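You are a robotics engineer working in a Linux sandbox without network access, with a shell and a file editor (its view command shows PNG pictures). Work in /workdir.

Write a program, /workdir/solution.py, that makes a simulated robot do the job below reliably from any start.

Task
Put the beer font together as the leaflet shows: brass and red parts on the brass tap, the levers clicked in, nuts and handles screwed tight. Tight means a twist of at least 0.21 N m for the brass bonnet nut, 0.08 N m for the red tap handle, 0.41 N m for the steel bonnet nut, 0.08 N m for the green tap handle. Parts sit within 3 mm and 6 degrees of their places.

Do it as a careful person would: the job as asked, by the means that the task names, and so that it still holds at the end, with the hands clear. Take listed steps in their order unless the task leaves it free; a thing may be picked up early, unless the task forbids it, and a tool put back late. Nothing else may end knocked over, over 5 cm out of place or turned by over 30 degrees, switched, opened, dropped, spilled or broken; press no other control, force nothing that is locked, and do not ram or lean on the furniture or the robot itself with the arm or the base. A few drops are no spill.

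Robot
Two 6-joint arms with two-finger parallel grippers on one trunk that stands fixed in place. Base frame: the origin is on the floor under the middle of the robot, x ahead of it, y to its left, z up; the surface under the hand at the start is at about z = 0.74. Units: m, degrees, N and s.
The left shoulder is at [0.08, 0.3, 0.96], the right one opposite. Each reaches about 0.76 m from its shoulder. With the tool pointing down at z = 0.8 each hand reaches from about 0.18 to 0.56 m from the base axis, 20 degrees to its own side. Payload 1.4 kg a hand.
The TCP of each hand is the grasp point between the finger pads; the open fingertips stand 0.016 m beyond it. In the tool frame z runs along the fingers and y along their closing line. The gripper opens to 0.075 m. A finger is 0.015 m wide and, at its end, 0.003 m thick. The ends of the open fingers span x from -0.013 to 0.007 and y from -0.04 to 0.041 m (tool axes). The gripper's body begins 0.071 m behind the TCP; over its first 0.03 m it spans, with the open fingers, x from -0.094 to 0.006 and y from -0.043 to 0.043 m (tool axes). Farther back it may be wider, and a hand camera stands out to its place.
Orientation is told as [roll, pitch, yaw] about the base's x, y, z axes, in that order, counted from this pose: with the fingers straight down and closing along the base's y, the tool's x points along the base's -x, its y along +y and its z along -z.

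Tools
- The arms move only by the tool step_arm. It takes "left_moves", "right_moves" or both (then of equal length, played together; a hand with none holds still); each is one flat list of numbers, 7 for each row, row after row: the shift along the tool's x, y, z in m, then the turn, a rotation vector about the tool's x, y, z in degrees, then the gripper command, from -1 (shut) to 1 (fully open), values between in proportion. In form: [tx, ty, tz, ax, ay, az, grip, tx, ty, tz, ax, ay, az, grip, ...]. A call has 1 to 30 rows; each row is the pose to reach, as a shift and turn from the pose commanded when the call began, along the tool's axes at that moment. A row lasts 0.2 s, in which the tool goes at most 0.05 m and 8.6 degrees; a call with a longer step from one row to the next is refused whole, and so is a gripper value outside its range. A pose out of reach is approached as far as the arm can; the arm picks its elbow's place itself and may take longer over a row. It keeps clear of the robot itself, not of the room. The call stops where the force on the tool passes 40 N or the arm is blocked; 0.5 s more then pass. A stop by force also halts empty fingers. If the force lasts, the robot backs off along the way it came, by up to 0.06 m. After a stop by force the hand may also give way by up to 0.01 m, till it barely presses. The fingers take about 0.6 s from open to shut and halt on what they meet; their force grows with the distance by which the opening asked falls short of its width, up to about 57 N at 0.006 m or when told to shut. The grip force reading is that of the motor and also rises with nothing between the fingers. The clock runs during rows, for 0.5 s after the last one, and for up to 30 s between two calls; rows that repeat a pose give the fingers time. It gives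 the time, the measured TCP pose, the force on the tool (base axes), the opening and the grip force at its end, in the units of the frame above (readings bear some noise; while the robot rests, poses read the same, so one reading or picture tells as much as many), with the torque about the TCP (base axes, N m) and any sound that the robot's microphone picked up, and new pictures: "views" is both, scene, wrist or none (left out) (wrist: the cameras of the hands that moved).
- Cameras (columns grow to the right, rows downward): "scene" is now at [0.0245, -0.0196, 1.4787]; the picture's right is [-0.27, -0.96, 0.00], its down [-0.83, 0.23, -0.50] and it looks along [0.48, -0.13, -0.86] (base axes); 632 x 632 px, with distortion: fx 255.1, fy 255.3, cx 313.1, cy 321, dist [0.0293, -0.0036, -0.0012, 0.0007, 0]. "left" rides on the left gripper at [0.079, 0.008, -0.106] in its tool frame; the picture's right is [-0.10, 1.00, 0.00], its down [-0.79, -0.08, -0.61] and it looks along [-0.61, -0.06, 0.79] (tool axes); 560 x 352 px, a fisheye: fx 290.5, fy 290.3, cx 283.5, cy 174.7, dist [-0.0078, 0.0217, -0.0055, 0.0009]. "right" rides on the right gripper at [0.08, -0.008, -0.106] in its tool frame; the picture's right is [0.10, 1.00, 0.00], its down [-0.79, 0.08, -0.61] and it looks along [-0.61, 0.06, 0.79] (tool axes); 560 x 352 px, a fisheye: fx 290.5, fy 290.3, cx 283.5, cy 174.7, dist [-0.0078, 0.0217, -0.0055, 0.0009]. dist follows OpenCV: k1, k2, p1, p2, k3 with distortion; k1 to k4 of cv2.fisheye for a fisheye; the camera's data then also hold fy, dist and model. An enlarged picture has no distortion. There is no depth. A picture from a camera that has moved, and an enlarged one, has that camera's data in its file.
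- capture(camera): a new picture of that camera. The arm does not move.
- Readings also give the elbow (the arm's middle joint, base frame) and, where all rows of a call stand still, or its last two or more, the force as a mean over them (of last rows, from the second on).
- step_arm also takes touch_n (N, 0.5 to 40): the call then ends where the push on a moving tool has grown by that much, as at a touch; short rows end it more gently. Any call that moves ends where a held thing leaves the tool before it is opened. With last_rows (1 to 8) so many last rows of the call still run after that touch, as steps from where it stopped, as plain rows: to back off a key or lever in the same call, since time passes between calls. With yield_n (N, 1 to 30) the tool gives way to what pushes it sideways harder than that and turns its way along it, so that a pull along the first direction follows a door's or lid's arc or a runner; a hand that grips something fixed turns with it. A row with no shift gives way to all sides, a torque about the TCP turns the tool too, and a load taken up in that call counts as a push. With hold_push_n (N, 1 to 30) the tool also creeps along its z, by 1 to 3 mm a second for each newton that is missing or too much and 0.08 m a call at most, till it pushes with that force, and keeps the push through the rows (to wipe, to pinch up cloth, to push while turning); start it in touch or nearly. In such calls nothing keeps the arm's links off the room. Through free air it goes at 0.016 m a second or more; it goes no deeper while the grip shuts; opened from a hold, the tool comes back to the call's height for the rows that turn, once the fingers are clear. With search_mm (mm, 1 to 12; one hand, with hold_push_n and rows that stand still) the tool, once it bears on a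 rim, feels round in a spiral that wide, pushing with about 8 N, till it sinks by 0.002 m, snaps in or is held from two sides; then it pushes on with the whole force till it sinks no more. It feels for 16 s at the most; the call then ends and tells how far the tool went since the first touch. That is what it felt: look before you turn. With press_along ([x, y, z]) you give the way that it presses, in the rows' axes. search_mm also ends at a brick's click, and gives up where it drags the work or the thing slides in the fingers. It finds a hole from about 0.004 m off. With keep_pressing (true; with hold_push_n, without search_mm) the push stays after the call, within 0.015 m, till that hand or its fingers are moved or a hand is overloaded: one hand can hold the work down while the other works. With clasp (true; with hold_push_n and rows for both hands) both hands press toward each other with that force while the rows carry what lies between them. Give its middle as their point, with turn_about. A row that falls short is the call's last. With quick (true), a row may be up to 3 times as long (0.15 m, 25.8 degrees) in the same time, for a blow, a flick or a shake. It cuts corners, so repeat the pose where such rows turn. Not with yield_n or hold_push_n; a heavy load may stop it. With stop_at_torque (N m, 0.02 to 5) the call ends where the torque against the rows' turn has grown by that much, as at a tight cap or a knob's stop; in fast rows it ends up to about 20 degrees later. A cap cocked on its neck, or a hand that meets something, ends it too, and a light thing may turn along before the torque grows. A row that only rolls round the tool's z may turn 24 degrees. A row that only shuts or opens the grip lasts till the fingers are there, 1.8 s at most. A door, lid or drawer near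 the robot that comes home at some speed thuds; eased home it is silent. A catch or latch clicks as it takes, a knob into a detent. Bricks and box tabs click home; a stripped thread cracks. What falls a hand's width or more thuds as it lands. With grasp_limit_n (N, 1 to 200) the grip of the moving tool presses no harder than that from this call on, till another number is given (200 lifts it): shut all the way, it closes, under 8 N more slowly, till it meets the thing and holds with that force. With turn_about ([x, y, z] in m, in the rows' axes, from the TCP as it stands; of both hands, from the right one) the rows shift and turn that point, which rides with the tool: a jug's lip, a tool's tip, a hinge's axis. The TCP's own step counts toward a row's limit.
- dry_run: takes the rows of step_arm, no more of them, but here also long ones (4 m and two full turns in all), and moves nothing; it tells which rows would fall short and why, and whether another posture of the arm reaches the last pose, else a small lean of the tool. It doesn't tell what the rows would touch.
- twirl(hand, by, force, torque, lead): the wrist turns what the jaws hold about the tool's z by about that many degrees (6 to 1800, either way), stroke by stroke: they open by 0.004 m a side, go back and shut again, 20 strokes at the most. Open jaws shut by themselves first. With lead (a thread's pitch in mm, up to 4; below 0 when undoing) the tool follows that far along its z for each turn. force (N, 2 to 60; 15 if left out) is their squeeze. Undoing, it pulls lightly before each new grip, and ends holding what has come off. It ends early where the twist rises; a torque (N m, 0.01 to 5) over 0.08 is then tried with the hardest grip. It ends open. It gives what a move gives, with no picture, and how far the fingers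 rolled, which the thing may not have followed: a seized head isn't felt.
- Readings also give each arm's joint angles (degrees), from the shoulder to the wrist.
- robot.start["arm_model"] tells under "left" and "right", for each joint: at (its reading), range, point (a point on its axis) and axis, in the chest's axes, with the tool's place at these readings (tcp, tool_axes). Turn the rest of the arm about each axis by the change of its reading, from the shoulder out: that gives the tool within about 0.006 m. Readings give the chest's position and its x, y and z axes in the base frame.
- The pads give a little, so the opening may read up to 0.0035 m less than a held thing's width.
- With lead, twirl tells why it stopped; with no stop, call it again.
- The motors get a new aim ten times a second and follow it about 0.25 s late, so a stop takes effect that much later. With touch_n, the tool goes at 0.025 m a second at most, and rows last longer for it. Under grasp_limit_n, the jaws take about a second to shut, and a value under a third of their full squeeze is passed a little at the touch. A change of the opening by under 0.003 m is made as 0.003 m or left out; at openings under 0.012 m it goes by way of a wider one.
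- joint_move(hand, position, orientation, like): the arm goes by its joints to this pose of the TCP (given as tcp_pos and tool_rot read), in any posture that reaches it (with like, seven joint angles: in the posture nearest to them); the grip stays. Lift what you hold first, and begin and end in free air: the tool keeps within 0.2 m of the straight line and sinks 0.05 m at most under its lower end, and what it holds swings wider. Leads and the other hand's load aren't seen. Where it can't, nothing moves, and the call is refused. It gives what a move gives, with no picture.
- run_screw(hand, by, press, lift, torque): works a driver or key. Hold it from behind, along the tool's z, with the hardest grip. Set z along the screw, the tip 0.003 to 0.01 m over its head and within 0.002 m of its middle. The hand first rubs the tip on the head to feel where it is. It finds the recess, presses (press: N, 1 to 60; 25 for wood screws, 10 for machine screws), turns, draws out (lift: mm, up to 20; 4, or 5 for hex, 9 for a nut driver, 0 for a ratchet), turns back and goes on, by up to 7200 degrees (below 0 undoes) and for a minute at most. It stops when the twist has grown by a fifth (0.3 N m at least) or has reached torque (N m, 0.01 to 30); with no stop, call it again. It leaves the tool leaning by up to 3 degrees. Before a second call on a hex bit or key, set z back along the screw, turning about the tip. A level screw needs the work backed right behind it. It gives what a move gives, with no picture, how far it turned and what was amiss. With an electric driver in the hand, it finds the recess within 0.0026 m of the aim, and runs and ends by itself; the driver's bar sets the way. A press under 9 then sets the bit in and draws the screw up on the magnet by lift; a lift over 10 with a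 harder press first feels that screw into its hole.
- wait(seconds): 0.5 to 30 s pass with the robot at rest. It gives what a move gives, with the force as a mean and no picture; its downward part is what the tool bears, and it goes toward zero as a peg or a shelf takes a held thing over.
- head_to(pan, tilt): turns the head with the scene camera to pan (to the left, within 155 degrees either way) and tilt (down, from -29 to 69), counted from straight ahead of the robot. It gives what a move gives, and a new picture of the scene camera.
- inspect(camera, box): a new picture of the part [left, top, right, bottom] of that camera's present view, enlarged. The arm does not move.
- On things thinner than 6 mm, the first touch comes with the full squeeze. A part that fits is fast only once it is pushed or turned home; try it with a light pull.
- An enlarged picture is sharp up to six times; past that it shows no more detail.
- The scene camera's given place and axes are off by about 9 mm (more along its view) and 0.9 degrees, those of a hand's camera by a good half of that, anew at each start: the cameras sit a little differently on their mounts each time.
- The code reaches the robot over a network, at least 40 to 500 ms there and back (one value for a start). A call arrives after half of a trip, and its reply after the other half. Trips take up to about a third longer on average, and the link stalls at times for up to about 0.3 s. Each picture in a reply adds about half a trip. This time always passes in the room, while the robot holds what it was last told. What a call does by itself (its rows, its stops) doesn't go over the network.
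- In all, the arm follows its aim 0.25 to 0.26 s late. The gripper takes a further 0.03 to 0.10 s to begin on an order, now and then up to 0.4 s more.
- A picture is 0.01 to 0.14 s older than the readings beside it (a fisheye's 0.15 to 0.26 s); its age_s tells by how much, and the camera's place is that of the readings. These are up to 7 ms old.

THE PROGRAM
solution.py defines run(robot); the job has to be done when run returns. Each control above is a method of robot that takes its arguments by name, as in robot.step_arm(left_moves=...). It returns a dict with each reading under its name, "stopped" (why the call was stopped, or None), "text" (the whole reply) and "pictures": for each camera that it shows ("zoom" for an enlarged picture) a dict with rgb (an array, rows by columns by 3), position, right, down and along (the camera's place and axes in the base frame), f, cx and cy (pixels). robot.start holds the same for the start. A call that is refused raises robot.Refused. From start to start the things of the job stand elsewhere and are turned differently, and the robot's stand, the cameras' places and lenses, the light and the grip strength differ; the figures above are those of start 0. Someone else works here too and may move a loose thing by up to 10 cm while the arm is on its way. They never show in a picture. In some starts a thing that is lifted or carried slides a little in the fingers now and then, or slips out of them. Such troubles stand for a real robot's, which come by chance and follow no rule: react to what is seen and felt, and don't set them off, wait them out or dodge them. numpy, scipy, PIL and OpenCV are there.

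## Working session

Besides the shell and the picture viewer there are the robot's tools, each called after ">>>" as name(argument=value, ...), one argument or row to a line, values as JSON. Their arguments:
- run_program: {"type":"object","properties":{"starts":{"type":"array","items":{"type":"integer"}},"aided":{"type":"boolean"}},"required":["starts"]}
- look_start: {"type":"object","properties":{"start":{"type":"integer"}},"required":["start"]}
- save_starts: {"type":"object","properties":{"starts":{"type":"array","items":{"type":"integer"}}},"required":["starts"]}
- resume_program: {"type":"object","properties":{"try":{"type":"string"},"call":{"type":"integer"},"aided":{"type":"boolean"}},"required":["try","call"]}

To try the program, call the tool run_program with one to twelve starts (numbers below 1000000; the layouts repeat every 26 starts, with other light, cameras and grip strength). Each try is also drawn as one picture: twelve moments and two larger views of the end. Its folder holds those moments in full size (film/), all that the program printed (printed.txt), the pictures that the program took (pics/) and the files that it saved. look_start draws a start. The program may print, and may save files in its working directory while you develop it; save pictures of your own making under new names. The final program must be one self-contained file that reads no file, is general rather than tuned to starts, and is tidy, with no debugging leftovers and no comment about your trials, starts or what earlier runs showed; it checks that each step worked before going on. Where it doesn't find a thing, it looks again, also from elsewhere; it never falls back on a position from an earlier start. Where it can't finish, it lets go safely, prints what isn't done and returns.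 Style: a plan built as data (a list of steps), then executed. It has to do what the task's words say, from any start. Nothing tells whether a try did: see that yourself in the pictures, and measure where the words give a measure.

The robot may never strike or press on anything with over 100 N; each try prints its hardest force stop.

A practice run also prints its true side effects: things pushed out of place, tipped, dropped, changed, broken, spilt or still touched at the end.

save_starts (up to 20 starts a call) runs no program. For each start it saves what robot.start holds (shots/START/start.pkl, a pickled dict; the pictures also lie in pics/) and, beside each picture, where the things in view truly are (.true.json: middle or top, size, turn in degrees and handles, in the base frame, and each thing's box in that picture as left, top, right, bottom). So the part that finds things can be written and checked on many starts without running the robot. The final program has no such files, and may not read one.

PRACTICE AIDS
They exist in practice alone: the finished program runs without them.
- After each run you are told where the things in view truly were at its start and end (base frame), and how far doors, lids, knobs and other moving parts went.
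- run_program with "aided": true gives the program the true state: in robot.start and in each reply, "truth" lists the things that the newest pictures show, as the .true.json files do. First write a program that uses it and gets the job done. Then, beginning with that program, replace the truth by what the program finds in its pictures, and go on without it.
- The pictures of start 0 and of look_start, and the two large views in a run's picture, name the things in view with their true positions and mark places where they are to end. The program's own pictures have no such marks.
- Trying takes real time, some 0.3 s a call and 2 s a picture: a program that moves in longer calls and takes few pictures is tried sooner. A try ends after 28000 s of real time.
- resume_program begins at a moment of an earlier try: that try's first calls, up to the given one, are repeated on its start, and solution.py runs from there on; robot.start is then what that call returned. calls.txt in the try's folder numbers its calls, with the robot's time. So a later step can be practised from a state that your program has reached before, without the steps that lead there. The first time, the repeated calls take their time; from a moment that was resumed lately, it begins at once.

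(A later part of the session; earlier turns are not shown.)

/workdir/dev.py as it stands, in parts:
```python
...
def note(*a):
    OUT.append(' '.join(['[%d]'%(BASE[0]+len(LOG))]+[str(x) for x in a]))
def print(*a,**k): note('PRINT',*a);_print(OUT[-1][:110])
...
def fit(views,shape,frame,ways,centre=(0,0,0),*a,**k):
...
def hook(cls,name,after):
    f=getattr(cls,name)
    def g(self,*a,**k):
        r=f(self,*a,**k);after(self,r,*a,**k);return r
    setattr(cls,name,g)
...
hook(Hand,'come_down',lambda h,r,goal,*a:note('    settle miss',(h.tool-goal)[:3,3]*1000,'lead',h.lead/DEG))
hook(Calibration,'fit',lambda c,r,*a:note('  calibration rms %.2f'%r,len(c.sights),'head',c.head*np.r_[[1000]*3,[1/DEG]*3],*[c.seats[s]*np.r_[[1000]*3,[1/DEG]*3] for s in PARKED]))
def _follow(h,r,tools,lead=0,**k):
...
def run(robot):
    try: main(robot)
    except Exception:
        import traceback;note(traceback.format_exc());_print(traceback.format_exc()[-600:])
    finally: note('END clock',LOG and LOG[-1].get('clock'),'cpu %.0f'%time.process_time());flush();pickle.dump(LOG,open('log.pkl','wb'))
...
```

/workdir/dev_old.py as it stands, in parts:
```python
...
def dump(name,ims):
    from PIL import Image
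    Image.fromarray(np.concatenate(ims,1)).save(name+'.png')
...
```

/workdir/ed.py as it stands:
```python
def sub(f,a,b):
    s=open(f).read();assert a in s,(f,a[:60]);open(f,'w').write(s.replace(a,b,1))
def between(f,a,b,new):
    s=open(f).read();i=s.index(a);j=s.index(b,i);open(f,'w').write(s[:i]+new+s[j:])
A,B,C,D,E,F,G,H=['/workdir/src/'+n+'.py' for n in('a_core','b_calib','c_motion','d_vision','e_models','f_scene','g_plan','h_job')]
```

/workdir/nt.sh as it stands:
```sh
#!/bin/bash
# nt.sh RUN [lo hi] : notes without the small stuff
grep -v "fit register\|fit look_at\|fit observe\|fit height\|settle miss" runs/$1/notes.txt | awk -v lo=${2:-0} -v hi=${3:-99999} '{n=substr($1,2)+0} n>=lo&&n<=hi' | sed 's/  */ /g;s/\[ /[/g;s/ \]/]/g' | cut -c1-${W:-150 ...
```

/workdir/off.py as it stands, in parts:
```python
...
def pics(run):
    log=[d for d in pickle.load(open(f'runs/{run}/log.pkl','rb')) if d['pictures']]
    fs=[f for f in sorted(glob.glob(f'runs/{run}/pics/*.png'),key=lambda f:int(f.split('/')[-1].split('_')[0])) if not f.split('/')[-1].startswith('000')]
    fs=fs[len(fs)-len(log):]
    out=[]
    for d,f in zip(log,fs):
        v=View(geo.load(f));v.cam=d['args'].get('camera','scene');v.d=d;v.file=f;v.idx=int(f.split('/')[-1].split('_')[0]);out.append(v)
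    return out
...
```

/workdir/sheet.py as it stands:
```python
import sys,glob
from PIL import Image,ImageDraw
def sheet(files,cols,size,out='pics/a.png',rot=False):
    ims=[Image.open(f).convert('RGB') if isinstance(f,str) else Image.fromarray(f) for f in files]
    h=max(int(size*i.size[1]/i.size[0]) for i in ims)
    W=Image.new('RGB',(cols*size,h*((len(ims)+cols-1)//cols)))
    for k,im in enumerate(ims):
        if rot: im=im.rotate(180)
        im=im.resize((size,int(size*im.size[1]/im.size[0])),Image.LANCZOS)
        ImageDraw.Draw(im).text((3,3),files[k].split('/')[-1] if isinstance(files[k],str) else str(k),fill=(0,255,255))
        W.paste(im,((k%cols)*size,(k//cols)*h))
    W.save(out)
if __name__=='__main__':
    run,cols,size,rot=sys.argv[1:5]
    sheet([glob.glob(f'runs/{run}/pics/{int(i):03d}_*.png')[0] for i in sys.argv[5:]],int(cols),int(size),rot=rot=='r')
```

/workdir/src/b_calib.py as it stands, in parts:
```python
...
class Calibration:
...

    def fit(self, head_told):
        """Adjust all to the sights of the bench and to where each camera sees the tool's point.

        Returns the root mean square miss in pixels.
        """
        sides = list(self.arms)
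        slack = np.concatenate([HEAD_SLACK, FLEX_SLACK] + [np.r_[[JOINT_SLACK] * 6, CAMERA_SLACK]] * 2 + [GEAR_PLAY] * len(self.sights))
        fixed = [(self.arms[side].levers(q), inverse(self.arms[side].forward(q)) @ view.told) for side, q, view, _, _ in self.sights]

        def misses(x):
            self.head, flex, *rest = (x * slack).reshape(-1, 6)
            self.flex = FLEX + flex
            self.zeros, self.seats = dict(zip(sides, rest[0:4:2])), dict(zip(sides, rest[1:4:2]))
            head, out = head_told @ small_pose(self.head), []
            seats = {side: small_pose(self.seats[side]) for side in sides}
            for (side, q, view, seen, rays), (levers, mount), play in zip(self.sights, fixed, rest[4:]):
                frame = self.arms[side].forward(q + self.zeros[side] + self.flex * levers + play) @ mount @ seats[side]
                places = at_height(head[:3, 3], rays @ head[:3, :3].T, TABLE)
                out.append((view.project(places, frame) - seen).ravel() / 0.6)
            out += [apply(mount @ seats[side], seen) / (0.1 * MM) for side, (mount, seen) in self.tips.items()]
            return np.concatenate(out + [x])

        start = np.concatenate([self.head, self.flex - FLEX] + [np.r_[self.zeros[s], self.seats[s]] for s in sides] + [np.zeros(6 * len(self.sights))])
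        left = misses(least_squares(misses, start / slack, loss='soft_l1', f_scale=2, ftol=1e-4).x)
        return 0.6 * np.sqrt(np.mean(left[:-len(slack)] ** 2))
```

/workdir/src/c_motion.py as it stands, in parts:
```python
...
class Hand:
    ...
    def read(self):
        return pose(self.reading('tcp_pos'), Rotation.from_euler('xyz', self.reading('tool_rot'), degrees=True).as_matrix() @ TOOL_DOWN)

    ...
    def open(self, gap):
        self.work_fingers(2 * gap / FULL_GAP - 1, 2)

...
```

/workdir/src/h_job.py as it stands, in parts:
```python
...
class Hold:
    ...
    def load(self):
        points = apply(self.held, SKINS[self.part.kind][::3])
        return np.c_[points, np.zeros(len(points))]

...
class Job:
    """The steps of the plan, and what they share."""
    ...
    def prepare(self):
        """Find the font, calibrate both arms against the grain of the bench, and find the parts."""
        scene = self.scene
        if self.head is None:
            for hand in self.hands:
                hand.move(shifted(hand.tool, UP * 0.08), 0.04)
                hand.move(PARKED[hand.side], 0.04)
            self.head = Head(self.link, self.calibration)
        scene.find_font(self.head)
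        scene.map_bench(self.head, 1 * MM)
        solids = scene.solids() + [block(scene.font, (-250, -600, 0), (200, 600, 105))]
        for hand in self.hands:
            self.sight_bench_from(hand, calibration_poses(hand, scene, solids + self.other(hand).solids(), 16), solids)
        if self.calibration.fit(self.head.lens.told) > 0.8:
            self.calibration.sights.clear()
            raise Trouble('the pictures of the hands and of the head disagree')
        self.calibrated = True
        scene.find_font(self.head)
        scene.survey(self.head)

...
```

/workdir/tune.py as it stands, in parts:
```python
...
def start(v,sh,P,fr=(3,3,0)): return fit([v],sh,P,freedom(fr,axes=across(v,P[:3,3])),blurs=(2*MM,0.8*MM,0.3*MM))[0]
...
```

```bash
cd /workdir; W=250 ./nt.sh 050_start117 0 100 | head -12; W=250 ./nt.sh 044_start13 0 100 | head -6; grep "seen" runs/050_start117/notes.txt | sed 's/.*err/err/' | sed 's/  */ /g' | cut -c1-24 | awk 'NR%4==0' | tr '\n' ' '; python3 - <<'E'
import pickle,numpy as np
np.set_printoptions(precision=2,suppress=True,linewidth=200)
for r in ('050_start117','044_start13','050_start113'):
    h,f,z,s=pickle.load(open(f'/workdir/runs/{r}/state1.pkl','rb'))['cal'];print(r,f,np.degrees(z['left']),np.degrees(z['right']))
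E
```

```text
[2] STEP 0 prepare clock 2.0 cpu 0
[52] fit sight_bench_from 0.69 d [0. -4.8 -2.7] r [0. 0. 0.] 0.6s
[81] fit sight_bench_from 0.67 d [-4.5 -2.1 -1.5] r [0. 0. 0.] 0.7s
[81] calibration rms 0.70 18 head [2.4 -3. 2.9 -0.4 0.9 2.] [2.4 -1.5 1.7 0.2 1.1 -0.4] [2.6 -4. -1.5 0.1 0. -0.2]
[95] survey font [479.6 -103. 740.] [-0.6 -0.] 4 bbad [10 -13 0] sbad [-7 -13 0] blev [13 -10 0] slev [-11 -14 -1] brin [11 -10 0] srin [-6 -9 0] bnut [5 -9 0] snut [3 -9 0] bcol [9 -15 0] scol [-9 -8 0] bhan [14 -13 -3] shan [0 -10 -1]
[95] STEP 1 fit the red badge clock 142.7 cpu 53
[95] way red badge right tap m 1.13 w 61 at [447.9 200.3 797.4] take head -5 lean 52 side 15 leave head -2 lean 52 side 15
[2] STEP 0 prepare clock 1.8 cpu 0
[51] fit sight_bench_from 0.70 d [-2.7 -4.6 -1.5] r [0. 0. 0.] 0.8s
[79] fit sight_bench_from 0.71 d [6.1 0.9 -7.4] r [0. 0. 0.] 0.6s
[79] calibration rms 0.28 18 head [-8.4 -3.5 6.9 0.7 0.7 2.] [3.5 -2.6 -0.7 0.3 0.3 0.5] [-1.2 0.4 9.5 0.1 -0.1 -0.4]
[93] survey font [476.4 -104. 738.] 4 bbad [6 -15 0] sbad [-12 -13 0] blev [9 -12 0] slev [-15 -13 0] brin [7 -13 0] srin [-10 -9 0] bnut [2 -10 0] snut [-1 -11 0] bcol [5 -17 0] scol [-12 -8 0] bhan [10 -16 -3] shan [-5 -11 0]
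[93] STEP 1 fit the red badge clock 136.5 cpu 57
err [0.3 1.9 2.3] F [ 1. err [0.5 0.9 1.6] F [1.7 err [-2.1 2.3 0.3] F [ 0 err [1.5 1.3 0.9] F [2.5 err [1.1 0.9 0.8] F [ 1. err [-0.8 -2.1 -1.1] F [ err [-3.3 0.3 1.2] F [-0 err [-3.2 1.7 0.6] F [ 1 err [1.7 0.3 0.7] F [0.1 err [1.6 0.9 0.4] F [ 1. err [2.4 0.4 0.2] F [1.1 err [0.9 1.1 2.5] F [-0. err [0.5 0.7 2.9] F [-0. 050_start117 [0.   0.01 0.01 0.2  0.16 0.  ] [ 1.71 -0.53 -0.54 -2.27  0.67  2.51] [-1.37 -0.21 -0.22  1.36  0.93  0.32]
044_start13 [-0.    0.04  0.02  0.1   0.16  0.  ] [ 1.91 -1.26  0.42 -2.84  0.61  4.11] [-1.4  -1.01  0.58  0.98  0.85  0.65]
050_start113 [ 0.    0.01  0.02  0.16  0.16 -0.  ] [-0.64 -0.37 -0.5   0.18 -1.78 -1.6 ] [ 0.49 -0.06 -0.68  0.51  1.68  3.2 ]
```

```bash
cd /workdir; cat > replay.py <<'E'
exec(open('/workdir/off2.py').read())
class Stop(BaseException): pass
class Replay:
    class Refused(Exception): pass
    def __init__(s,run):
        s.log=pickle.load(open(f'/workdir/runs/{run}/log.pkl','rb'));s.k=0
        s.pics=sorted((p[:-5] for p in glob.glob(f'/workdir/runs/{run}/pics/*.json') if '/000_' not in p and 'true' not in p),key=lambda p:int(p.split('/')[-1].split('_')[0]))
        s.start=pickle.load(open(f'/workdir/shots/{run.split("start")[1]}/start.pkl','rb'))
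    def __getattr__(s,name):
        def f(**a):
            d=dict(s.log[s.k]);s.k+=1
            if d['call']!=name: raise Stop((s.k,d['call'],name))
            if name in('inspect','capture','head_to'):
                p=s.pics.pop(0);j=json.load(open(p+'.json'));j['rgb']=np.array(Image.open(p+'.png').convert('RGB'));d['pictures']={p.split('_')[-1]:j}
            return d
        return f
E
cat > t85.py <<'E'
exec(open('replay.py').read())
job=Job(Replay('050_start117'))
ls=least_squares
def spy(f,x0,**k):
    r=ls(f,x0,**k)
    if k.get('loss')=='soft_l1':
        i=0;o=[]
        for side,q,v,seen,rays in job.calibration.sights:
            e=r.fun[i:i+2*len(seen)];i+=2*len(seen);o.append('%s%d:%.2f'%(side[0],len(seen),0.6*np.sqrt(np.mean(e**2))))
        print(o,r.fun[i:i+6],r.nfev,r.status);print('play',np.abs(r.x[36:]).reshape(-1,6).max(1))
        pickle.dump(1,open('/dev/null','wb'))
    return r
least_squares=spy
job.prepare()
E
```

```text
(no output)
```

>>> save_starts(
  starts=[117],
)

```text
shots/117: start.pkl, pics/000_scene.true.json, pics/000_right.true.json, pics/000_left.true.json
```

```bash
cd /workdir; python3 t85.py 2>&1 | tail -12 | cut -c1-400
```

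```text
STEP 0 prepare clock 2.0 cpu 0
    fit sight_bench_from 0.69 d [ 0.  -4.8 -2.7] r [0. 0. 0.] 0.6s
    fit sight_bench_from 0.67 d [-4.5 -2.1 -1.5] r [0. 0. 0.] 0.6s
['l70:0.24', 'l70:0.26', 'l70:0.30', 'l70:0.27', 'l70:0.28', 'l44:3.39', 'l70:0.28', 'l70:0.21', 'l70:0.42', 'r70:0.27', 'r70:0.22', 'r70:0.28', 'r70:0.26', 'r70:0.30', 'r70:0.27', 'r70:0.27', 'r70:0.32', 'r70:0.28'] [-0.1  0.8 -0.1 -0.8  0.2 -0.7] 19 2
play [1.2 1.2 1.1 1.  0.8 0.6 1.  1.  4.5 2.2 1.4 1.2 2.  1.9 1.2 2.4 2.2 1.8]
  calibration rms 0.70 18 head [ 2.4 -3.   2.9 -0.4  0.9  2. ] [ 2.4 -1.5  1.7  0.2  1.1 -0.4] [ 2.6 -4.  -1.5  0.1  0.  -0.2]
  survey font [ 479.6 -103.   740. ] [-0.6 -0. ] 4 bbad [ 10 -13   0] sbad [ -7 -13   0] blev [ 13 -10   0] slev [-11 -14  -1] brin [ 11 -10   0] srin [-6 -9  0] bnut [ 5 -9  0] snut [ 3 -9  0] bcol [  9 -15   0] scol [-9 -8  0] bhan [ 14 -13  -3] shan [  0 -10  -1]
```

```bash
cd /workdir; python3 - <<'E'
from ed import *
sub(B,'''    def fit(self, head_told):
        """Adjust all to the sights of the bench and to where each camera sees the tool's point.

        Returns the root mean square miss in pixels.
        """
''','''    def fit(self, head_told):
        """Leave out the worst sight till the rest agree. Returns whether enough are left for each arm."""
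        while all(sum(sight[0] == side for sight in self.sights) >= 6 for side in self.arms):
            misses = self.adjust(head_told)
            if max(misses) < 0.8:
                return True
            del self.sights[np.argmax(misses)]
        return False

    def adjust(self, head_told):
        """Adjust all to the sights of the bench and to where each camera sees the tool's point.

        Returns the root mean square miss of each sight in pixels.
        """
''')
sub(B,"        return 0.6 * np.sqrt(np.mean(left[:-len(slack)] ** 2))","        ends = np.cumsum([seen.size for _, _, _, seen, _ in self.sights])\n        return [0.6 * np.sqrt(np.mean(piece ** 2)) for piece in np.split(left, ends)[:-1]]")
sub(H,"if self.calibration.fit(self.head.lens.told) > 0.8:","if not self.calibration.fit(self.head.lens.told):")
s=open('dev.py').read()
s=s.replace("hook(Calibration,'fit',lambda c,r,*a:note('  calibration rms %.2f'%r,","hook(Calibration,'adjust',lambda c,r,*a:note('  calibration rms %.2f'%max(r),")
open('dev.py','w').write(s)
E
echo "print(job.calibration.flex,np.degrees(job.calibration.zeros['left']))" >> t85.py; python3 t85.py 2>&1 | tail -12 | cut -c1-300
```

```text
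STEP 0 prepare clock 2.0 cpu 0
    fit sight_bench_from 0.69 d [ 0.  -4.8 -2.7] r [0. 0. 0.] 0.6s
    fit sight_bench_from 0.67 d [-4.5 -2.1 -1.5] r [0. 0. 0.] 0.6s
['l70:0.24', 'l70:0.26', 'l70:0.30', 'l70:0.27', 'l70:0.28', 'l44:3.39', 'l70:0.28', 'l70:0.21', 'l70:0.42', 'r70:0.27', 'r70:0.22', 'r70:0.28', 'r70:0.26', 'r70:0.30', 'r70:0.27', 'r70:0.27', 'r70:0.32', 'r70:0.28'] [-0.1  0.8 -0.1 -0.8  0.2 -0.7] 19 2
play [1.2 1.2 1.1 1.  0.8 0.6 1.  1.  4.5 2.2 1.4 1.2 2.  1.9 1.2 2.4 2.2 1.8]
  calibration rms 3.39 18 head [ 2.4 -3.   2.9 -0.4  0.9  2. ] [ 2.4 -1.5  1.7  0.2  1.1 -0.4] [ 2.6 -4.  -1.5  0.1  0.  -0.2]
['l70:0.24', 'l70:0.26', 'l70:0.30', 'l70:0.27', 'l70:0.27', 'l70:0.29', 'l70:0.21', 'l70:0.41', 'r70:0.27', 'r70:0.22', 'r70:0.28', 'r70:0.26', 'r70:0.29', 'r70:0.27', 'r70:0.27', 'r70:0.32', 'r70:0.28'] [-0.2  0.6 -0.1 -0.8  0.2 -0.6] 15 2
play [1.3 1.2 1.2 0.9 0.7 1.2 1.2 4.8 2.2 1.4 1.2 2.  1.8 1.1 2.5 2.2 1.8]
  calibration rms 0.41 17 head [ 2.4 -3.   3.1 -0.4  0.9  2. ] [ 2.5 -1.4  1.8  0.3  1.  -0.2] [ 2.5 -3.9 -1.5  0.1  0.  -0.3]
  survey font [ 479.6 -103.3  739.9] [-0.6  0. ] 4 bbad [ 10 -13   0] sbad [ -7 -13   0] blev [ 14 -10   0] slev [-12 -13  -1] brin [ 11 -10   0] srin [-6 -9  0] bnut [ 5 -9  0] snut [  3 -10   0] bcol [ 10 -15   0] scol [-9 -8  0] bhan [ 15 -14  -3] shan [  0 -10  -1]
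[-0.   0.   0.   0.2  0.2  0. ] [ 1.7 -0.5 -0.6 -2.3  0.7  2.6]
```

```bash
cd /workdir; python3 lint.py; python3 wrap.py solution.py; cp solution.py final_v2.py; rm -rf src_bak10; cp -r src src_bak10; python3 -c "import ast;ast.parse(open('solution.py').read())"
```

```text
unused def run
unused local edges eye
unused local edges eye
undefined set()
2346 lines; over 120/130/140: [73, 46, 28] 171
2419 lines; 0 too long
```

>>> run_program(
  starts=[22,23,24,25,130,131],
)

```text
start 22: the program ran to its end; ended at 2081 s after 1028 calls; force stops 0; side effects: none; picture: runs/052_start22/film.png
truly, at the start (base frame, m): white bearing ring middle [0.39, 0.235, 0.767], turned 90.0 degrees; brass collar middle [0.341, 0.277, 0.745], turned 106.0 degrees; red beer badge middle [0.466, 0.183, 0.797], turned -84.0 degrees; white bearing ring middle [0.36, -0.319, 0.767], turned 100.0 degrees; steel collar middle [0.351, -0.126, 0.745], turned -40.0 degrees; green beer badge middle [0.476, -0.425, 0.797], turned -93.0 degrees; brass tap lever middle [0.53, 0.177, 0.746], turned 168.0 degrees; brass bonnet nut middle [0.553, 0.345, 0.749], turned -66.0 degrees; red tap handle middle [0.477, 0.114, 0.771], turned 99.0 degrees; steel tap lever middle [0.414, -0.175, 0.746], turned -154.0 degrees; steel bonnet nut middle [0.356, 0.035, 0.749], turned -137.0 degrees; green tap handle middle [0.409, -0.312, 0.752], turned 5.0 degrees; steel parts holder middle [0.361, -0.324, 0.757], turned -80.0 degrees; brass parts holder middle [0.39, 0.23, 0.757], turned -90.0 degrees; red badge holder middle [0.462, 0.213, 0.755], turned -84.0 degrees; green badge holder middle [0.478, -0.395, 0.755], turned -93.0 degrees
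truly, at the end (base frame, m): white bearing ring middle [0.529, 0.022, 0.978], turned 156.0 degrees; brass collar middle [0.528, 0.022, 0.991], turned 107.0 degrees; red beer badge middle [0.612, 0.022, 1.017], turned -91.0 degrees; white bearing ring middle [0.528, -0.102, 0.978], turned -164.0 degrees; steel collar middle [0.528, -0.102, 0.991], turned 31.0 degrees; green beer badge middle [0.612, -0.102, 1.017], turned -90.0 degrees; brass tap lever middle [0.528, 0.022, 0.985], turned 104.0 degrees; brass bonnet nut middle [0.528, 0.022, 0.977], turned -19.0 degrees; red tap handle middle [0.528, 0.022, 1.044], turned -126.0 degrees; steel tap lever middle [0.528, -0.102, 0.985], turned -24.0 degrees; steel bonnet nut middle [0.528, -0.102, 0.977], turned -127.0 degrees; green tap handle middle [0.528, -0.102, 1.044], turned -20.0 degrees; folded teal t-shirt middle [0.257, 0.651, 0.79], turned -90.0 degrees; brush strip middle [0.344, -0.662, 0.826], turned -90.0 degrees; folded teal t-shirt middle [0.256, 0.646, 0.77], turned -89.0 degrees; brush strip middle [0.344, -0.714, 0.826], turned -90.0 degrees
The brass nut stood a twist of 0.45 N m.
The red handle stood a twist of 0.28 N m.
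The steel nut stood a twist of 0.61 N m.
The green handle stood a twist of 0.51 N m.
The beer font is put together.

start 23: the program ran to its end; ended at 2110 s after 967 calls; force stops 0; side effects: none; picture: runs/052_start23/film.png
truly, at the start (base frame, m): white bearing ring middle [0.471, 0.221, 0.767], turned 98.0 degrees; brass collar middle [0.323, -0.151, 0.745], turned 150.0 degrees; red beer badge middle [0.617, 0.2, 0.797], turned -106.0 degrees; white bearing ring middle [0.398, -0.358, 0.767], turned 68.0 degrees; steel collar middle [0.4, -0.206, 0.745], turned -148.0 degrees; green beer badge middle [0.512, -0.399, 0.797], turned -86.0 degrees; brass tap lever middle [0.321, 0.126, 0.746], turned -179.0 degrees; brass bonnet nut middle [0.363, 0.271, 0.749], turned 133.0 degrees; red tap handle middle [0.351, 0.008, 0.752], turned -135.0 degrees; steel tap lever middle [0.53, -0.277, 0.746], turned -131.0 degrees; steel bonnet nut middle [0.36, -0.147, 0.749], turned -168.0 degrees; green tap handle middle [0.525, -0.232, 0.752], turned 29.0 degrees; steel parts holder middle [0.396, -0.363, 0.757], turned -112.0 degrees; brass parts holder middle [0.472, 0.216, 0.757], turned -82.0 degrees; green badge holder middle [0.51, -0.369, 0.755], turned -86.0 degrees; leaflet middle [0.661, -0.376, 0.888], turned -90.0 degrees
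truly, at the end (base frame, m): white bearing ring middle [0.528, 0.023, 0.978], turned 165.0 degrees; brass collar middle [0.528, 0.022, 0.991], turned 130.0 degrees; red beer badge middle [0.612, 0.022, 1.017], turned -90.0 degrees; white bearing ring middle [0.528, -0.102, 0.978], turned -177.0 degrees; steel collar middle [0.528, -0.102, 0.991], turned -80.0 degrees; green beer badge middle [0.612, -0.102, 1.017], turned -90.0 degrees; brass tap lever middle [0.528, 0.022, 0.985], turned 107.0 degrees; brass bonnet nut middle [0.528, 0.022, 0.977], turned 161.0 degrees; red tap handle middle [0.528, 0.022, 1.044], turned 155.0 degrees; steel tap lever middle [0.528, -0.102, 0.985], turned 126.0 degrees; steel bonnet nut middle [0.528, -0.102, 0.977], turned -140.0 degrees; green tap handle middle [0.528, -0.102, 1.044], turned 153.0 degrees; brush strip middle [0.344, -0.662, 0.826], turned -90.0 degrees; folded teal t-shirt middle [0.257, 0.651, 0.79], turned -90.0 degrees; folded teal t-shirt middle [0.256, 0.646, 0.77], turned -89.0 degrees; brush strip middle [0.344, -0.714, 0.826], turned -90.0 degrees
The brass nut stood a twist of 0.44 N m.
The red handle stood a twist of 0.33 N m.
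The steel nut stood a twist of 0.71 N m.
The green handle stood a twist of 0.36 N m.
The beer font is put together.

start 24: the program ran to its end; ended at 1890 s after 1039 calls; force stops 0; side effects: none; picture: runs/052_start24/film.png
truly, at the start (base frame, m): white bearing ring middle [0.425, 0.184, 0.767], turned 78.0 degrees; brass collar middle [0.44, -0.071, 0.745], turned 89.0 degrees; red beer badge middle [0.52, 0.212, 0.797], turned -101.0 degrees; white bearing ring middle [0.481, -0.324, 0.767], turned 102.0 degrees; steel collar middle [0.395, -0.387, 0.745], turned 162.0 degrees; green beer badge middle [0.592, -0.425, 0.797], turned -74.0 degrees; brass tap lever middle [0.449, 0.323, 0.746], turned -170.0 degrees; brass bonnet nut middle [0.553, 0.128, 0.749], turned -107.0 degrees; red tap handle middle [0.531, 0.079, 0.752], turned 124.0 degrees; steel tap lever middle [0.593, -0.513, 0.746], turned 128.0 degrees; steel bonnet nut middle [0.419, -0.129, 0.749], turned -168.0 degrees; green tap handle middle [0.387, -0.26, 0.752], turned -173.0 degrees; steel parts holder middle [0.483, -0.329, 0.757], turned -78.0 degrees; brass parts holder middle [0.424, 0.179, 0.757], turned -102.0 degrees; red badge holder middle [0.525, 0.242, 0.755], turned -101.0 degrees; green badge holder middle [0.584, -0.396, 0.755], turned -74.0 degrees
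truly, at the end (base frame, m): white bearing ring middle [0.578, -0.028, 0.978], turned 98.0 degrees; brass collar middle [0.578, -0.028, 0.991], turned 149.0 degrees; red beer badge middle [0.662, -0.028, 1.017], turned -91.0 degrees; white bearing ring middle [0.578, -0.152, 0.978], turned -172.0 degrees; steel collar middle [0.578, -0.152, 0.991], turned -119.0 degrees; green beer badge middle [0.662, -0.152, 1.017], turned -91.0 degrees; brass tap lever middle [0.578, -0.028, 0.985], turned -169.0 degrees; brass bonnet nut middle [0.578, -0.028, 0.977], turned -99.0 degrees; red tap handle middle [0.578, -0.028, 1.044], turned 48.0 degrees; steel tap lever middle [0.578, -0.152, 0.985], turned 173.0 degrees; steel bonnet nut middle [0.578, -0.152, 0.977], turned -146.0 degrees; green tap handle middle [0.578, -0.152, 1.044], turned 118.0 degrees; folded teal t-shirt middle [0.307, 0.601, 0.79], turned -90.0 degrees; folded teal t-shirt middle [0.306, 0.596, 0.77], turned -89.0 degrees; folded teal t-shirt middle [0.311, 0.602, 0.75], turned -91.0 degrees; brush strip middle [0.394, -0.712, 0.826], turned -90.0 degrees
The brass nut stood a twist of 0.45 N m.
The red handle stood a twist of 0.31 N m.
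The steel nut stood a twist of 0.61 N m.
The green handle stood a twist of 0.31 N m.
The beer font is put together.

start 25: the program ran to its end; ended at 2083 s after 1108 calls; force stops 0; side effects: none; picture: runs/052_start25/film.png
truly, at the start (base frame, m): white bearing ring middle [0.411, 0.238, 0.767], turned 99.0 degrees; brass collar middle [0.597, 0.145, 0.748], turned 127.0 degrees; red beer badge middle [0.601, 0.22, 0.797], turned -118.0 degrees; white bearing ring middle [0.463, -0.305, 0.767], turned 99.0 degrees; steel collar middle [0.37, -0.047, 0.745], turned 10.0 degrees; green beer badge middle [0.547, -0.255, 0.797], turned -101.0 degrees; brass tap lever middle [0.365, 0.064, 0.746], turned -161.0 degrees; brass bonnet nut middle [0.453, 0.033, 0.749], turned 79.0 degrees; red tap handle middle [0.411, 0.116, 0.761], turned -87.0 degrees; steel tap lever middle [0.434, -0.166, 0.746], turned -59.0 degrees; steel bonnet nut middle [0.396, -0.026, 0.749], turned 73.0 degrees; green tap handle middle [0.382, -0.113, 0.752], turned 127.0 degrees; steel parts holder middle [0.464, -0.31, 0.757], turned -81.0 degrees; brass parts holder middle [0.412, 0.234, 0.757], turned -81.0 degrees; green badge holder middle [0.553, -0.225, 0.755], turned -101.0 degrees; red badge holder middle [0.616, 0.247, 0.755], turned -118.0 degrees
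truly, at the end (base frame, m): white bearing ring middle [0.578, 0.072, 0.978], turned 168.0 degrees; brass collar middle [0.578, 0.072, 0.991], turned 18.0 degrees; red beer badge middle [0.662, 0.072, 1.017], turned -90.0 degrees; steel collar middle [0.578, -0.052, 0.991], turned 69.0 degrees; green beer badge middle [0.662, -0.052, 1.017], turned -91.0 degrees; brass bonnet nut middle [0.578, 0.072, 0.977], turned 14.0 degrees; red tap handle middle [0.578, 0.072, 1.044], turned 172.0 degrees; steel tap lever middle [0.578, -0.052, 0.985], turned -102.0 degrees; steel bonnet nut middle [0.578, -0.052, 0.977], turned 45.0 degrees; green tap handle middle [0.578, -0.052, 1.044], turned 152.0 degrees; brush strip middle [0.394, -0.612, 0.826], turned -90.0 degrees; brush strip middle [0.394, -0.664, 0.826], turned -90.0 degrees; folded teal t-shirt middle [0.307, 0.701, 0.79], turned -90.0 degrees; folded teal t-shirt middle [0.306, 0.696, 0.77], turned -89.0 degrees; brush strip middle [0.394, -0.716, 0.826], turned -90.0 degrees; grey pot ring middle [0.225, -0.7, 0.757], turned 90.0 degrees
The brass nut stood a twist of 0.53 N m.
fit the brass collar: it is not seen in its place
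fit the brass collar: the fingers did not close on it
The red handle stood a twist of 0.37 N m.
The steel nut stood a twist of 0.79 N m.
The green handle stood a twist of 0.31 N m.
The beer font is put together.

start 130: the program ran to its end; ended at 744 s after 341 calls; force stops 0; side effects: none; picture: runs/052_start130/film.png
truly, at the start (base frame, m): white bearing ring middle [0.328, 0.184, 0.767], turned 79.0 degrees; brass collar middle [0.313, 0.025, 0.745], turned 40.0 degrees; red beer badge middle [0.432, 0.171, 0.797], turned -86.0 degrees; white bearing ring middle [0.42, -0.368, 0.767], turned 93.0 degrees; steel collar middle [0.272, -0.469, 0.745], turned -36.0 degrees; green beer badge middle [0.509, -0.449, 0.797], turned -93.0 degrees; brass tap lever middle [0.538, 0.062, 0.746], turned 10.0 degrees; brass bonnet nut middle [0.346, 0.3, 0.749], turned -43.0 degrees; red tap handle middle [0.535, 0.22, 0.752], turned 13.0 degrees; steel tap lever middle [0.326, -0.475, 0.746], turned -112.0 degrees; steel bonnet nut middle [0.305, -0.027, 0.749], turned -13.0 degrees; green tap handle middle [0.355, -0.199, 0.752], turned -176.0 degrees; steel parts holder middle [0.42, -0.373, 0.757], turned -87.0 degrees; red badge holder middle [0.43, 0.2, 0.755], turned -86.0 degrees; brass parts holder middle [0.327, 0.179, 0.757], turned -101.0 degrees; green badge holder middle [0.511, -0.419, 0.755], turned -93.0 degrees
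truly, at the end (base frame, m): white bearing ring middle [0.315, 0.19, 0.767], turned 70.0 degrees; brass collar middle [0.313, 0.025, 0.745], turned 40.0 degrees; red beer badge middle [0.366, 0.163, 0.797], turned -116.0 degrees; white bearing ring middle [0.42, -0.368, 0.767], turned 93.0 degrees; steel collar middle [0.272, -0.469, 0.745], turned -36.0 degrees; green beer badge middle [0.509, -0.449, 0.797], turned -93.0 degrees; brass tap lever middle [0.538, 0.062, 0.746], turned 10.0 degrees; brass bonnet nut middle [0.346, 0.3, 0.749], turned -43.0 degrees; red tap handle middle [0.535, 0.22, 0.752], turned 13.0 degrees; steel tap lever middle [0.326, -0.475, 0.746], turned -112.0 degrees; steel bonnet nut middle [0.305, -0.027, 0.749], turned -13.0 degrees; green tap handle middle [0.355, -0.199, 0.752], turned -176.0 degrees; folded teal t-shirt middle [0.207, 0.601, 0.79], turned -90.0 degrees; folded teal t-shirt middle [0.206, 0.596, 0.77], turned -89.0 degrees; brush strip middle [0.294, -0.712, 0.826], turned -90.0 degrees; folded teal t-shirt middle [0.211, 0.602, 0.75], turned -91.0 degrees
fit the red badge: it is not where it was seen
fit the red badge: it is not where it was seen
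fit the red badge: it is not where it was seen
fit the red badge: it is not where it was seen
fit the red badge: it is not where it was seen
fit the red badge: it is not where it was seen
fit the red badge: it is not where it was seen
fit the red badge: it is not where it was seen
fit the red badge: it is not where it was seen
fit the red badge: it is not found
Not done: fit the red badge; fit the green badge; fit the brass lever; fit the brass tap's ring; fit the brass nut; screw the brass nut; fit the brass collar; fit the red handle; screw the red handle; fit the steel lever; fit the steel tap's ring; fit the steel nut; screw the steel nut; fit the steel collar; fit the green handle; screw the green handle; finish

start 131: the program ran to its end; ended at 1759 s after 937 calls; force stops 0; side effects: none; picture: runs/052_start131/film.png
truly, at the start (base frame, m): white bearing ring middle [0.39, 0.185, 0.767], turned 90.0 degrees; brass collar middle [0.409, 0.293, 0.745], turned 42.0 degrees; red beer badge middle [0.612, 0.101, 0.797], turned -109.0 degrees; white bearing ring middle [0.449, -0.424, 0.767], turned 88.0 degrees; steel collar middle [0.341, -0.492, 0.745], turned 50.0 degrees; green beer badge middle [0.537, -0.492, 0.797], turned -96.0 degrees; brass tap lever middle [0.337, 0.189, 0.746], turned 100.0 degrees; brass bonnet nut middle [0.356, 0.042, 0.749], turned 167.0 degrees; red tap handle middle [0.569, 0.267, 0.752], turned -168.0 degrees; steel tap lever middle [0.338, -0.343, 0.746], turned -163.0 degrees; steel bonnet nut middle [0.491, -0.308, 0.749], turned 99.0 degrees; green tap handle middle [0.445, -0.274, 0.752], turned 99.0 degrees; brass parts holder middle [0.39, 0.18, 0.757], turned -90.0 degrees; steel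 parts holder middle [0.449, -0.429, 0.757], turned -92.0 degrees; green badge holder middle [0.54, -0.462, 0.755], turned -96.0 degrees; leaflet middle [0.674, -0.435, 0.888], turned -90.0 degrees
truly, at the end (base frame, m): white bearing ring middle [0.528, -0.028, 0.978], turned 109.0 degrees; brass collar middle [0.529, -0.028, 0.991], turned 92.0 degrees; red beer badge middle [0.612, -0.028, 1.017], turned -90.0 degrees; steel collar middle [0.528, -0.152, 0.991], turned 154.0 degrees; green beer badge middle [0.612, -0.152, 1.017], turned -90.0 degrees; brass tap lever middle [0.528, -0.028, 0.985], turned 154.0 degrees; brass bonnet nut middle [0.528, -0.028, 0.977], turned -155.0 degrees; red tap handle middle [0.528, -0.028, 1.044], turned 90.0 degrees; steel bonnet nut middle [0.528, -0.152, 0.977], turned -15.0 degrees; green tap handle middle [0.528, -0.152, 1.044], turned -143.0 degrees; folded teal t-shirt middle [0.257, 0.601, 0.79], turned -90.0 degrees; folded teal t-shirt middle [0.256, 0.596, 0.77], turned -89.0 degrees; folded teal t-shirt middle [0.261, 0.602, 0.75], turned -91.0 degrees; brush strip middle [0.344, -0.712, 0.826], turned -90.0 degrees; brush strip middle [0.344, -0.764, 0.826], turned -90.0 degrees; brush strip middle [0.344, -0.816, 0.826], turned -90.0 degrees
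The brass nut stood a twist of 0.48 N m.
The red handle stood a twist of 0.33 N m.
The steel nut stood a twist of 0.57 N m.
The green handle stood a twist of 0.30 N m.
The beer font is put together.
```

```bash
cd /workdir; grep -n "inspect" runs/052_start130/calls.txt | awk -F'[: ]' '{printf "%s ", $2}' | head -c 900; echo; ls runs/052_start130/pics | grep png | cut -d_ -f1 | awk '$1>95' | tr '\n' ' ' | head -c 1200
```

```text
9 10 11 12 13 14 15 16 17 18 19 20 21 85 86 87 88 89 90 91 92 93 94 95 96 97 102 104 105 106 107 108 109 110 111 112 113 118 120 121 122 123 124 125 126 127 128 129 134 136 137 138 139 140 141 142 143 144 145 150 153 154 155 156 157 158 159 160 161 162 167 169 170 171 172 173 174 175 176 177 178 183 185 186 187 188 189 190 191 192 193 194 200 204 205 206 207 208 209 210 211 212 213 217 218 219 220 225 226 227 228 233 234 235 236 241 242 243 244 249 252 253 254 255 256 257 258 259 260 261 265 266 267 268 273 274 275 276 281 282 283 284 289 290 291 292 297 300 301 302 303 304 305 306 307 308 309 313 314 315 316 321 322 323 324 329 330 331 332 337 338 339 340 
097 101 102 103 104 105 106 107 108 109 110 111 112 113 114 120 123 124 125 126 127 128 129 130 131 132 138 141 142 143 144 145 146 147 148 149 150 156 159 160 161 162 163 164 165 166 167 168 174 178 179 180 181 182 183 184 185 186 187 193 195 196 197 198 199 200 201 202 203 204 210 212 213 214 215 216 217 218 219 220 221 228 232 233 234 235 236 238 239 240 241 242 247 248 249 250 255 256 257 258 264 265 266 267 272 273 274 275 280 284 285 286 287 288 289 290 291 292 293 298 299 300 301 306 307 308 309 314 315 316 317 323 324 325 326 331 335 336 337 338 339 340 341 342 343 344 349 350 351 352 357 358 359 360 365 366 367 368 373 374 375 376 
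```

View /workdir/runs/052_start130/film.png

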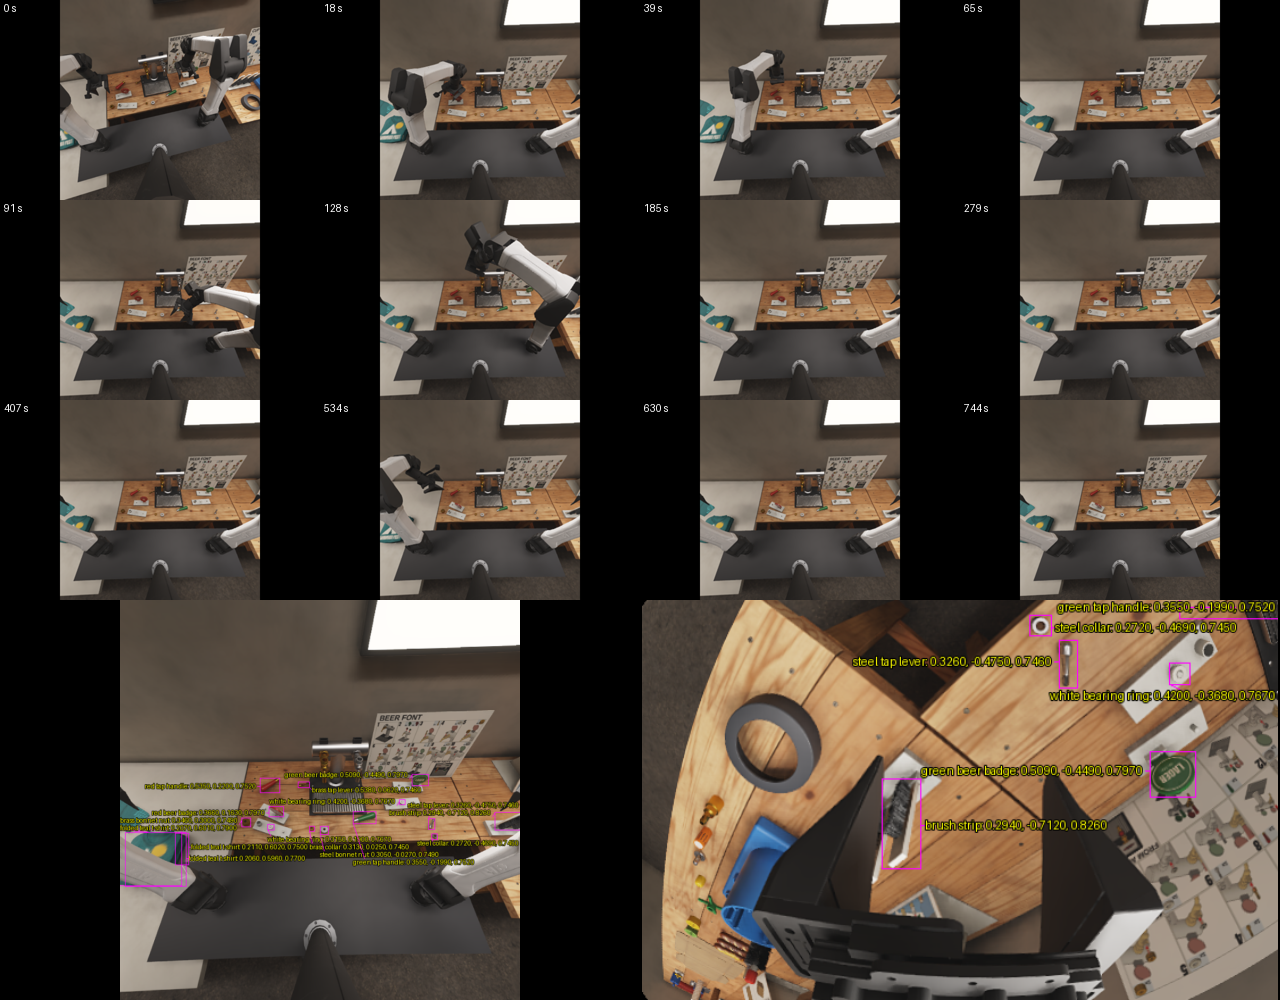

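```bash
cd /workdir && ls && wc -l src/*.py solution.py && python3 sheet.py 052_start130 4 300 n 120 138 156 174 193 210 228 280 331 && cat runs/052_start130/printed.txt | head -40
```

```text
all.py
cal0.pkl
cal0.py
cal008.pkl
cal1.py
cal1_1.pkl
cal1_2.pkl
cal1_3.pkl
cal1_4.pkl
cal1_5.pkl
cal1_6.pkl
cal2.py
cals
dev.py
dev_old.py
devlib.py
e1.py
e10.py
e11.py
e12.py
e13.py
e14.py
e15.py
e2.py
e3.py
e4.py
e5.py
e6.py
e7.py
e8.py
e9.py
ed.py
final_v1.py
final_v2.py
fits.pkl
fixed.pkl
geo.py
go.sh
kin.py
lint.py
mk.sh
notes.txt
nt.sh
o1.txt
o2.txt
o_badge90.txt
o_collar180.txt
o_collar90.txt
o_nut180.txt
off.py
off2.py
ortho.py
over.py
p1.py
p10.py
p2.py
p3.py
p4.py
p5.py
p6.py
p7.py
p8.py
p9.py
pics
replay.py
runs
sh.py
sheet.py
shots
shots.pkl
solution.py
src
src_bak10
src_bak4
src_bak5
src_bak6
src_bak7
src_bak8
src_bak9
start0
state1.pkl
t1.py
t10.py
t11.py
t12.py
t13.py
t14.py
t15.py
t16.py
t17.py
t18.py
t19.py
t2.py
t20.py
t21.py
t22.py
t23.py
t24.py
t3.py
t30.py
t31.py
t32.py
t33.py
t34.py
t35.py
t36.py
t37.py
t38.py
t39.py
t4.py
t40.py
t41.py
t42.py
t43.py
t44.py
t45.py
t46.py
t47.py
t48.py
t49.py
t5.py
t50.py
t51.py
t52.py
t53.py
t54.py
t55.py
t56.py
t57.py
t58.py
t59.py
t6.py
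t60.py
t61.py
t62.py
t63.py
t64.py
t65.py
t66.py
t67.py
t7.py
t70.py
t71.py
t72.py
t73.py
t74.py
t75.py
t76.pkl
t76.py
t77.py
t78.py
t8.py
t80.py
t81.py
t82.py
t83.py
t84.py
t85.py
t9.py
truecam.py
tune.py
turns.py
wrap.py
yw.py
   256 src/a_core.py
   154 src/b_calib.py
   351 src/c_motion.py
   271 src/d_vision.py
    53 src/e_models.py
   306 src/f_scene.py
   318 src/g_plan.py
   636 src/h_job.py
  2418 solution.py
  4763 total
fit the red badge: it is not where it was seen
fit the red badge: it is not where it was seen
fit the red badge: it is not where it was seen
fit the red badge: it is not where it was seen
fit the red badge: it is not where it was seen
fit the red badge: it is not where it was seen
fit the red badge: it is not where it was seen
fit the red badge: it is not where it was seen
fit the red badge: it is not where it was seen
fit the red badge: it is not found
Not done: fit the red badge; fit the green badge; fit the brass lever; fit the brass tap's ring; fit the brass nut; screw the brass nut; fit the brass collar; fit the red handle; screw the red handle; fit the steel lever; fit the steel tap's ring; fit the steel nut; screw the steel nut; fit the steel collar; fit the green handle; screw the green handle; finish
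```

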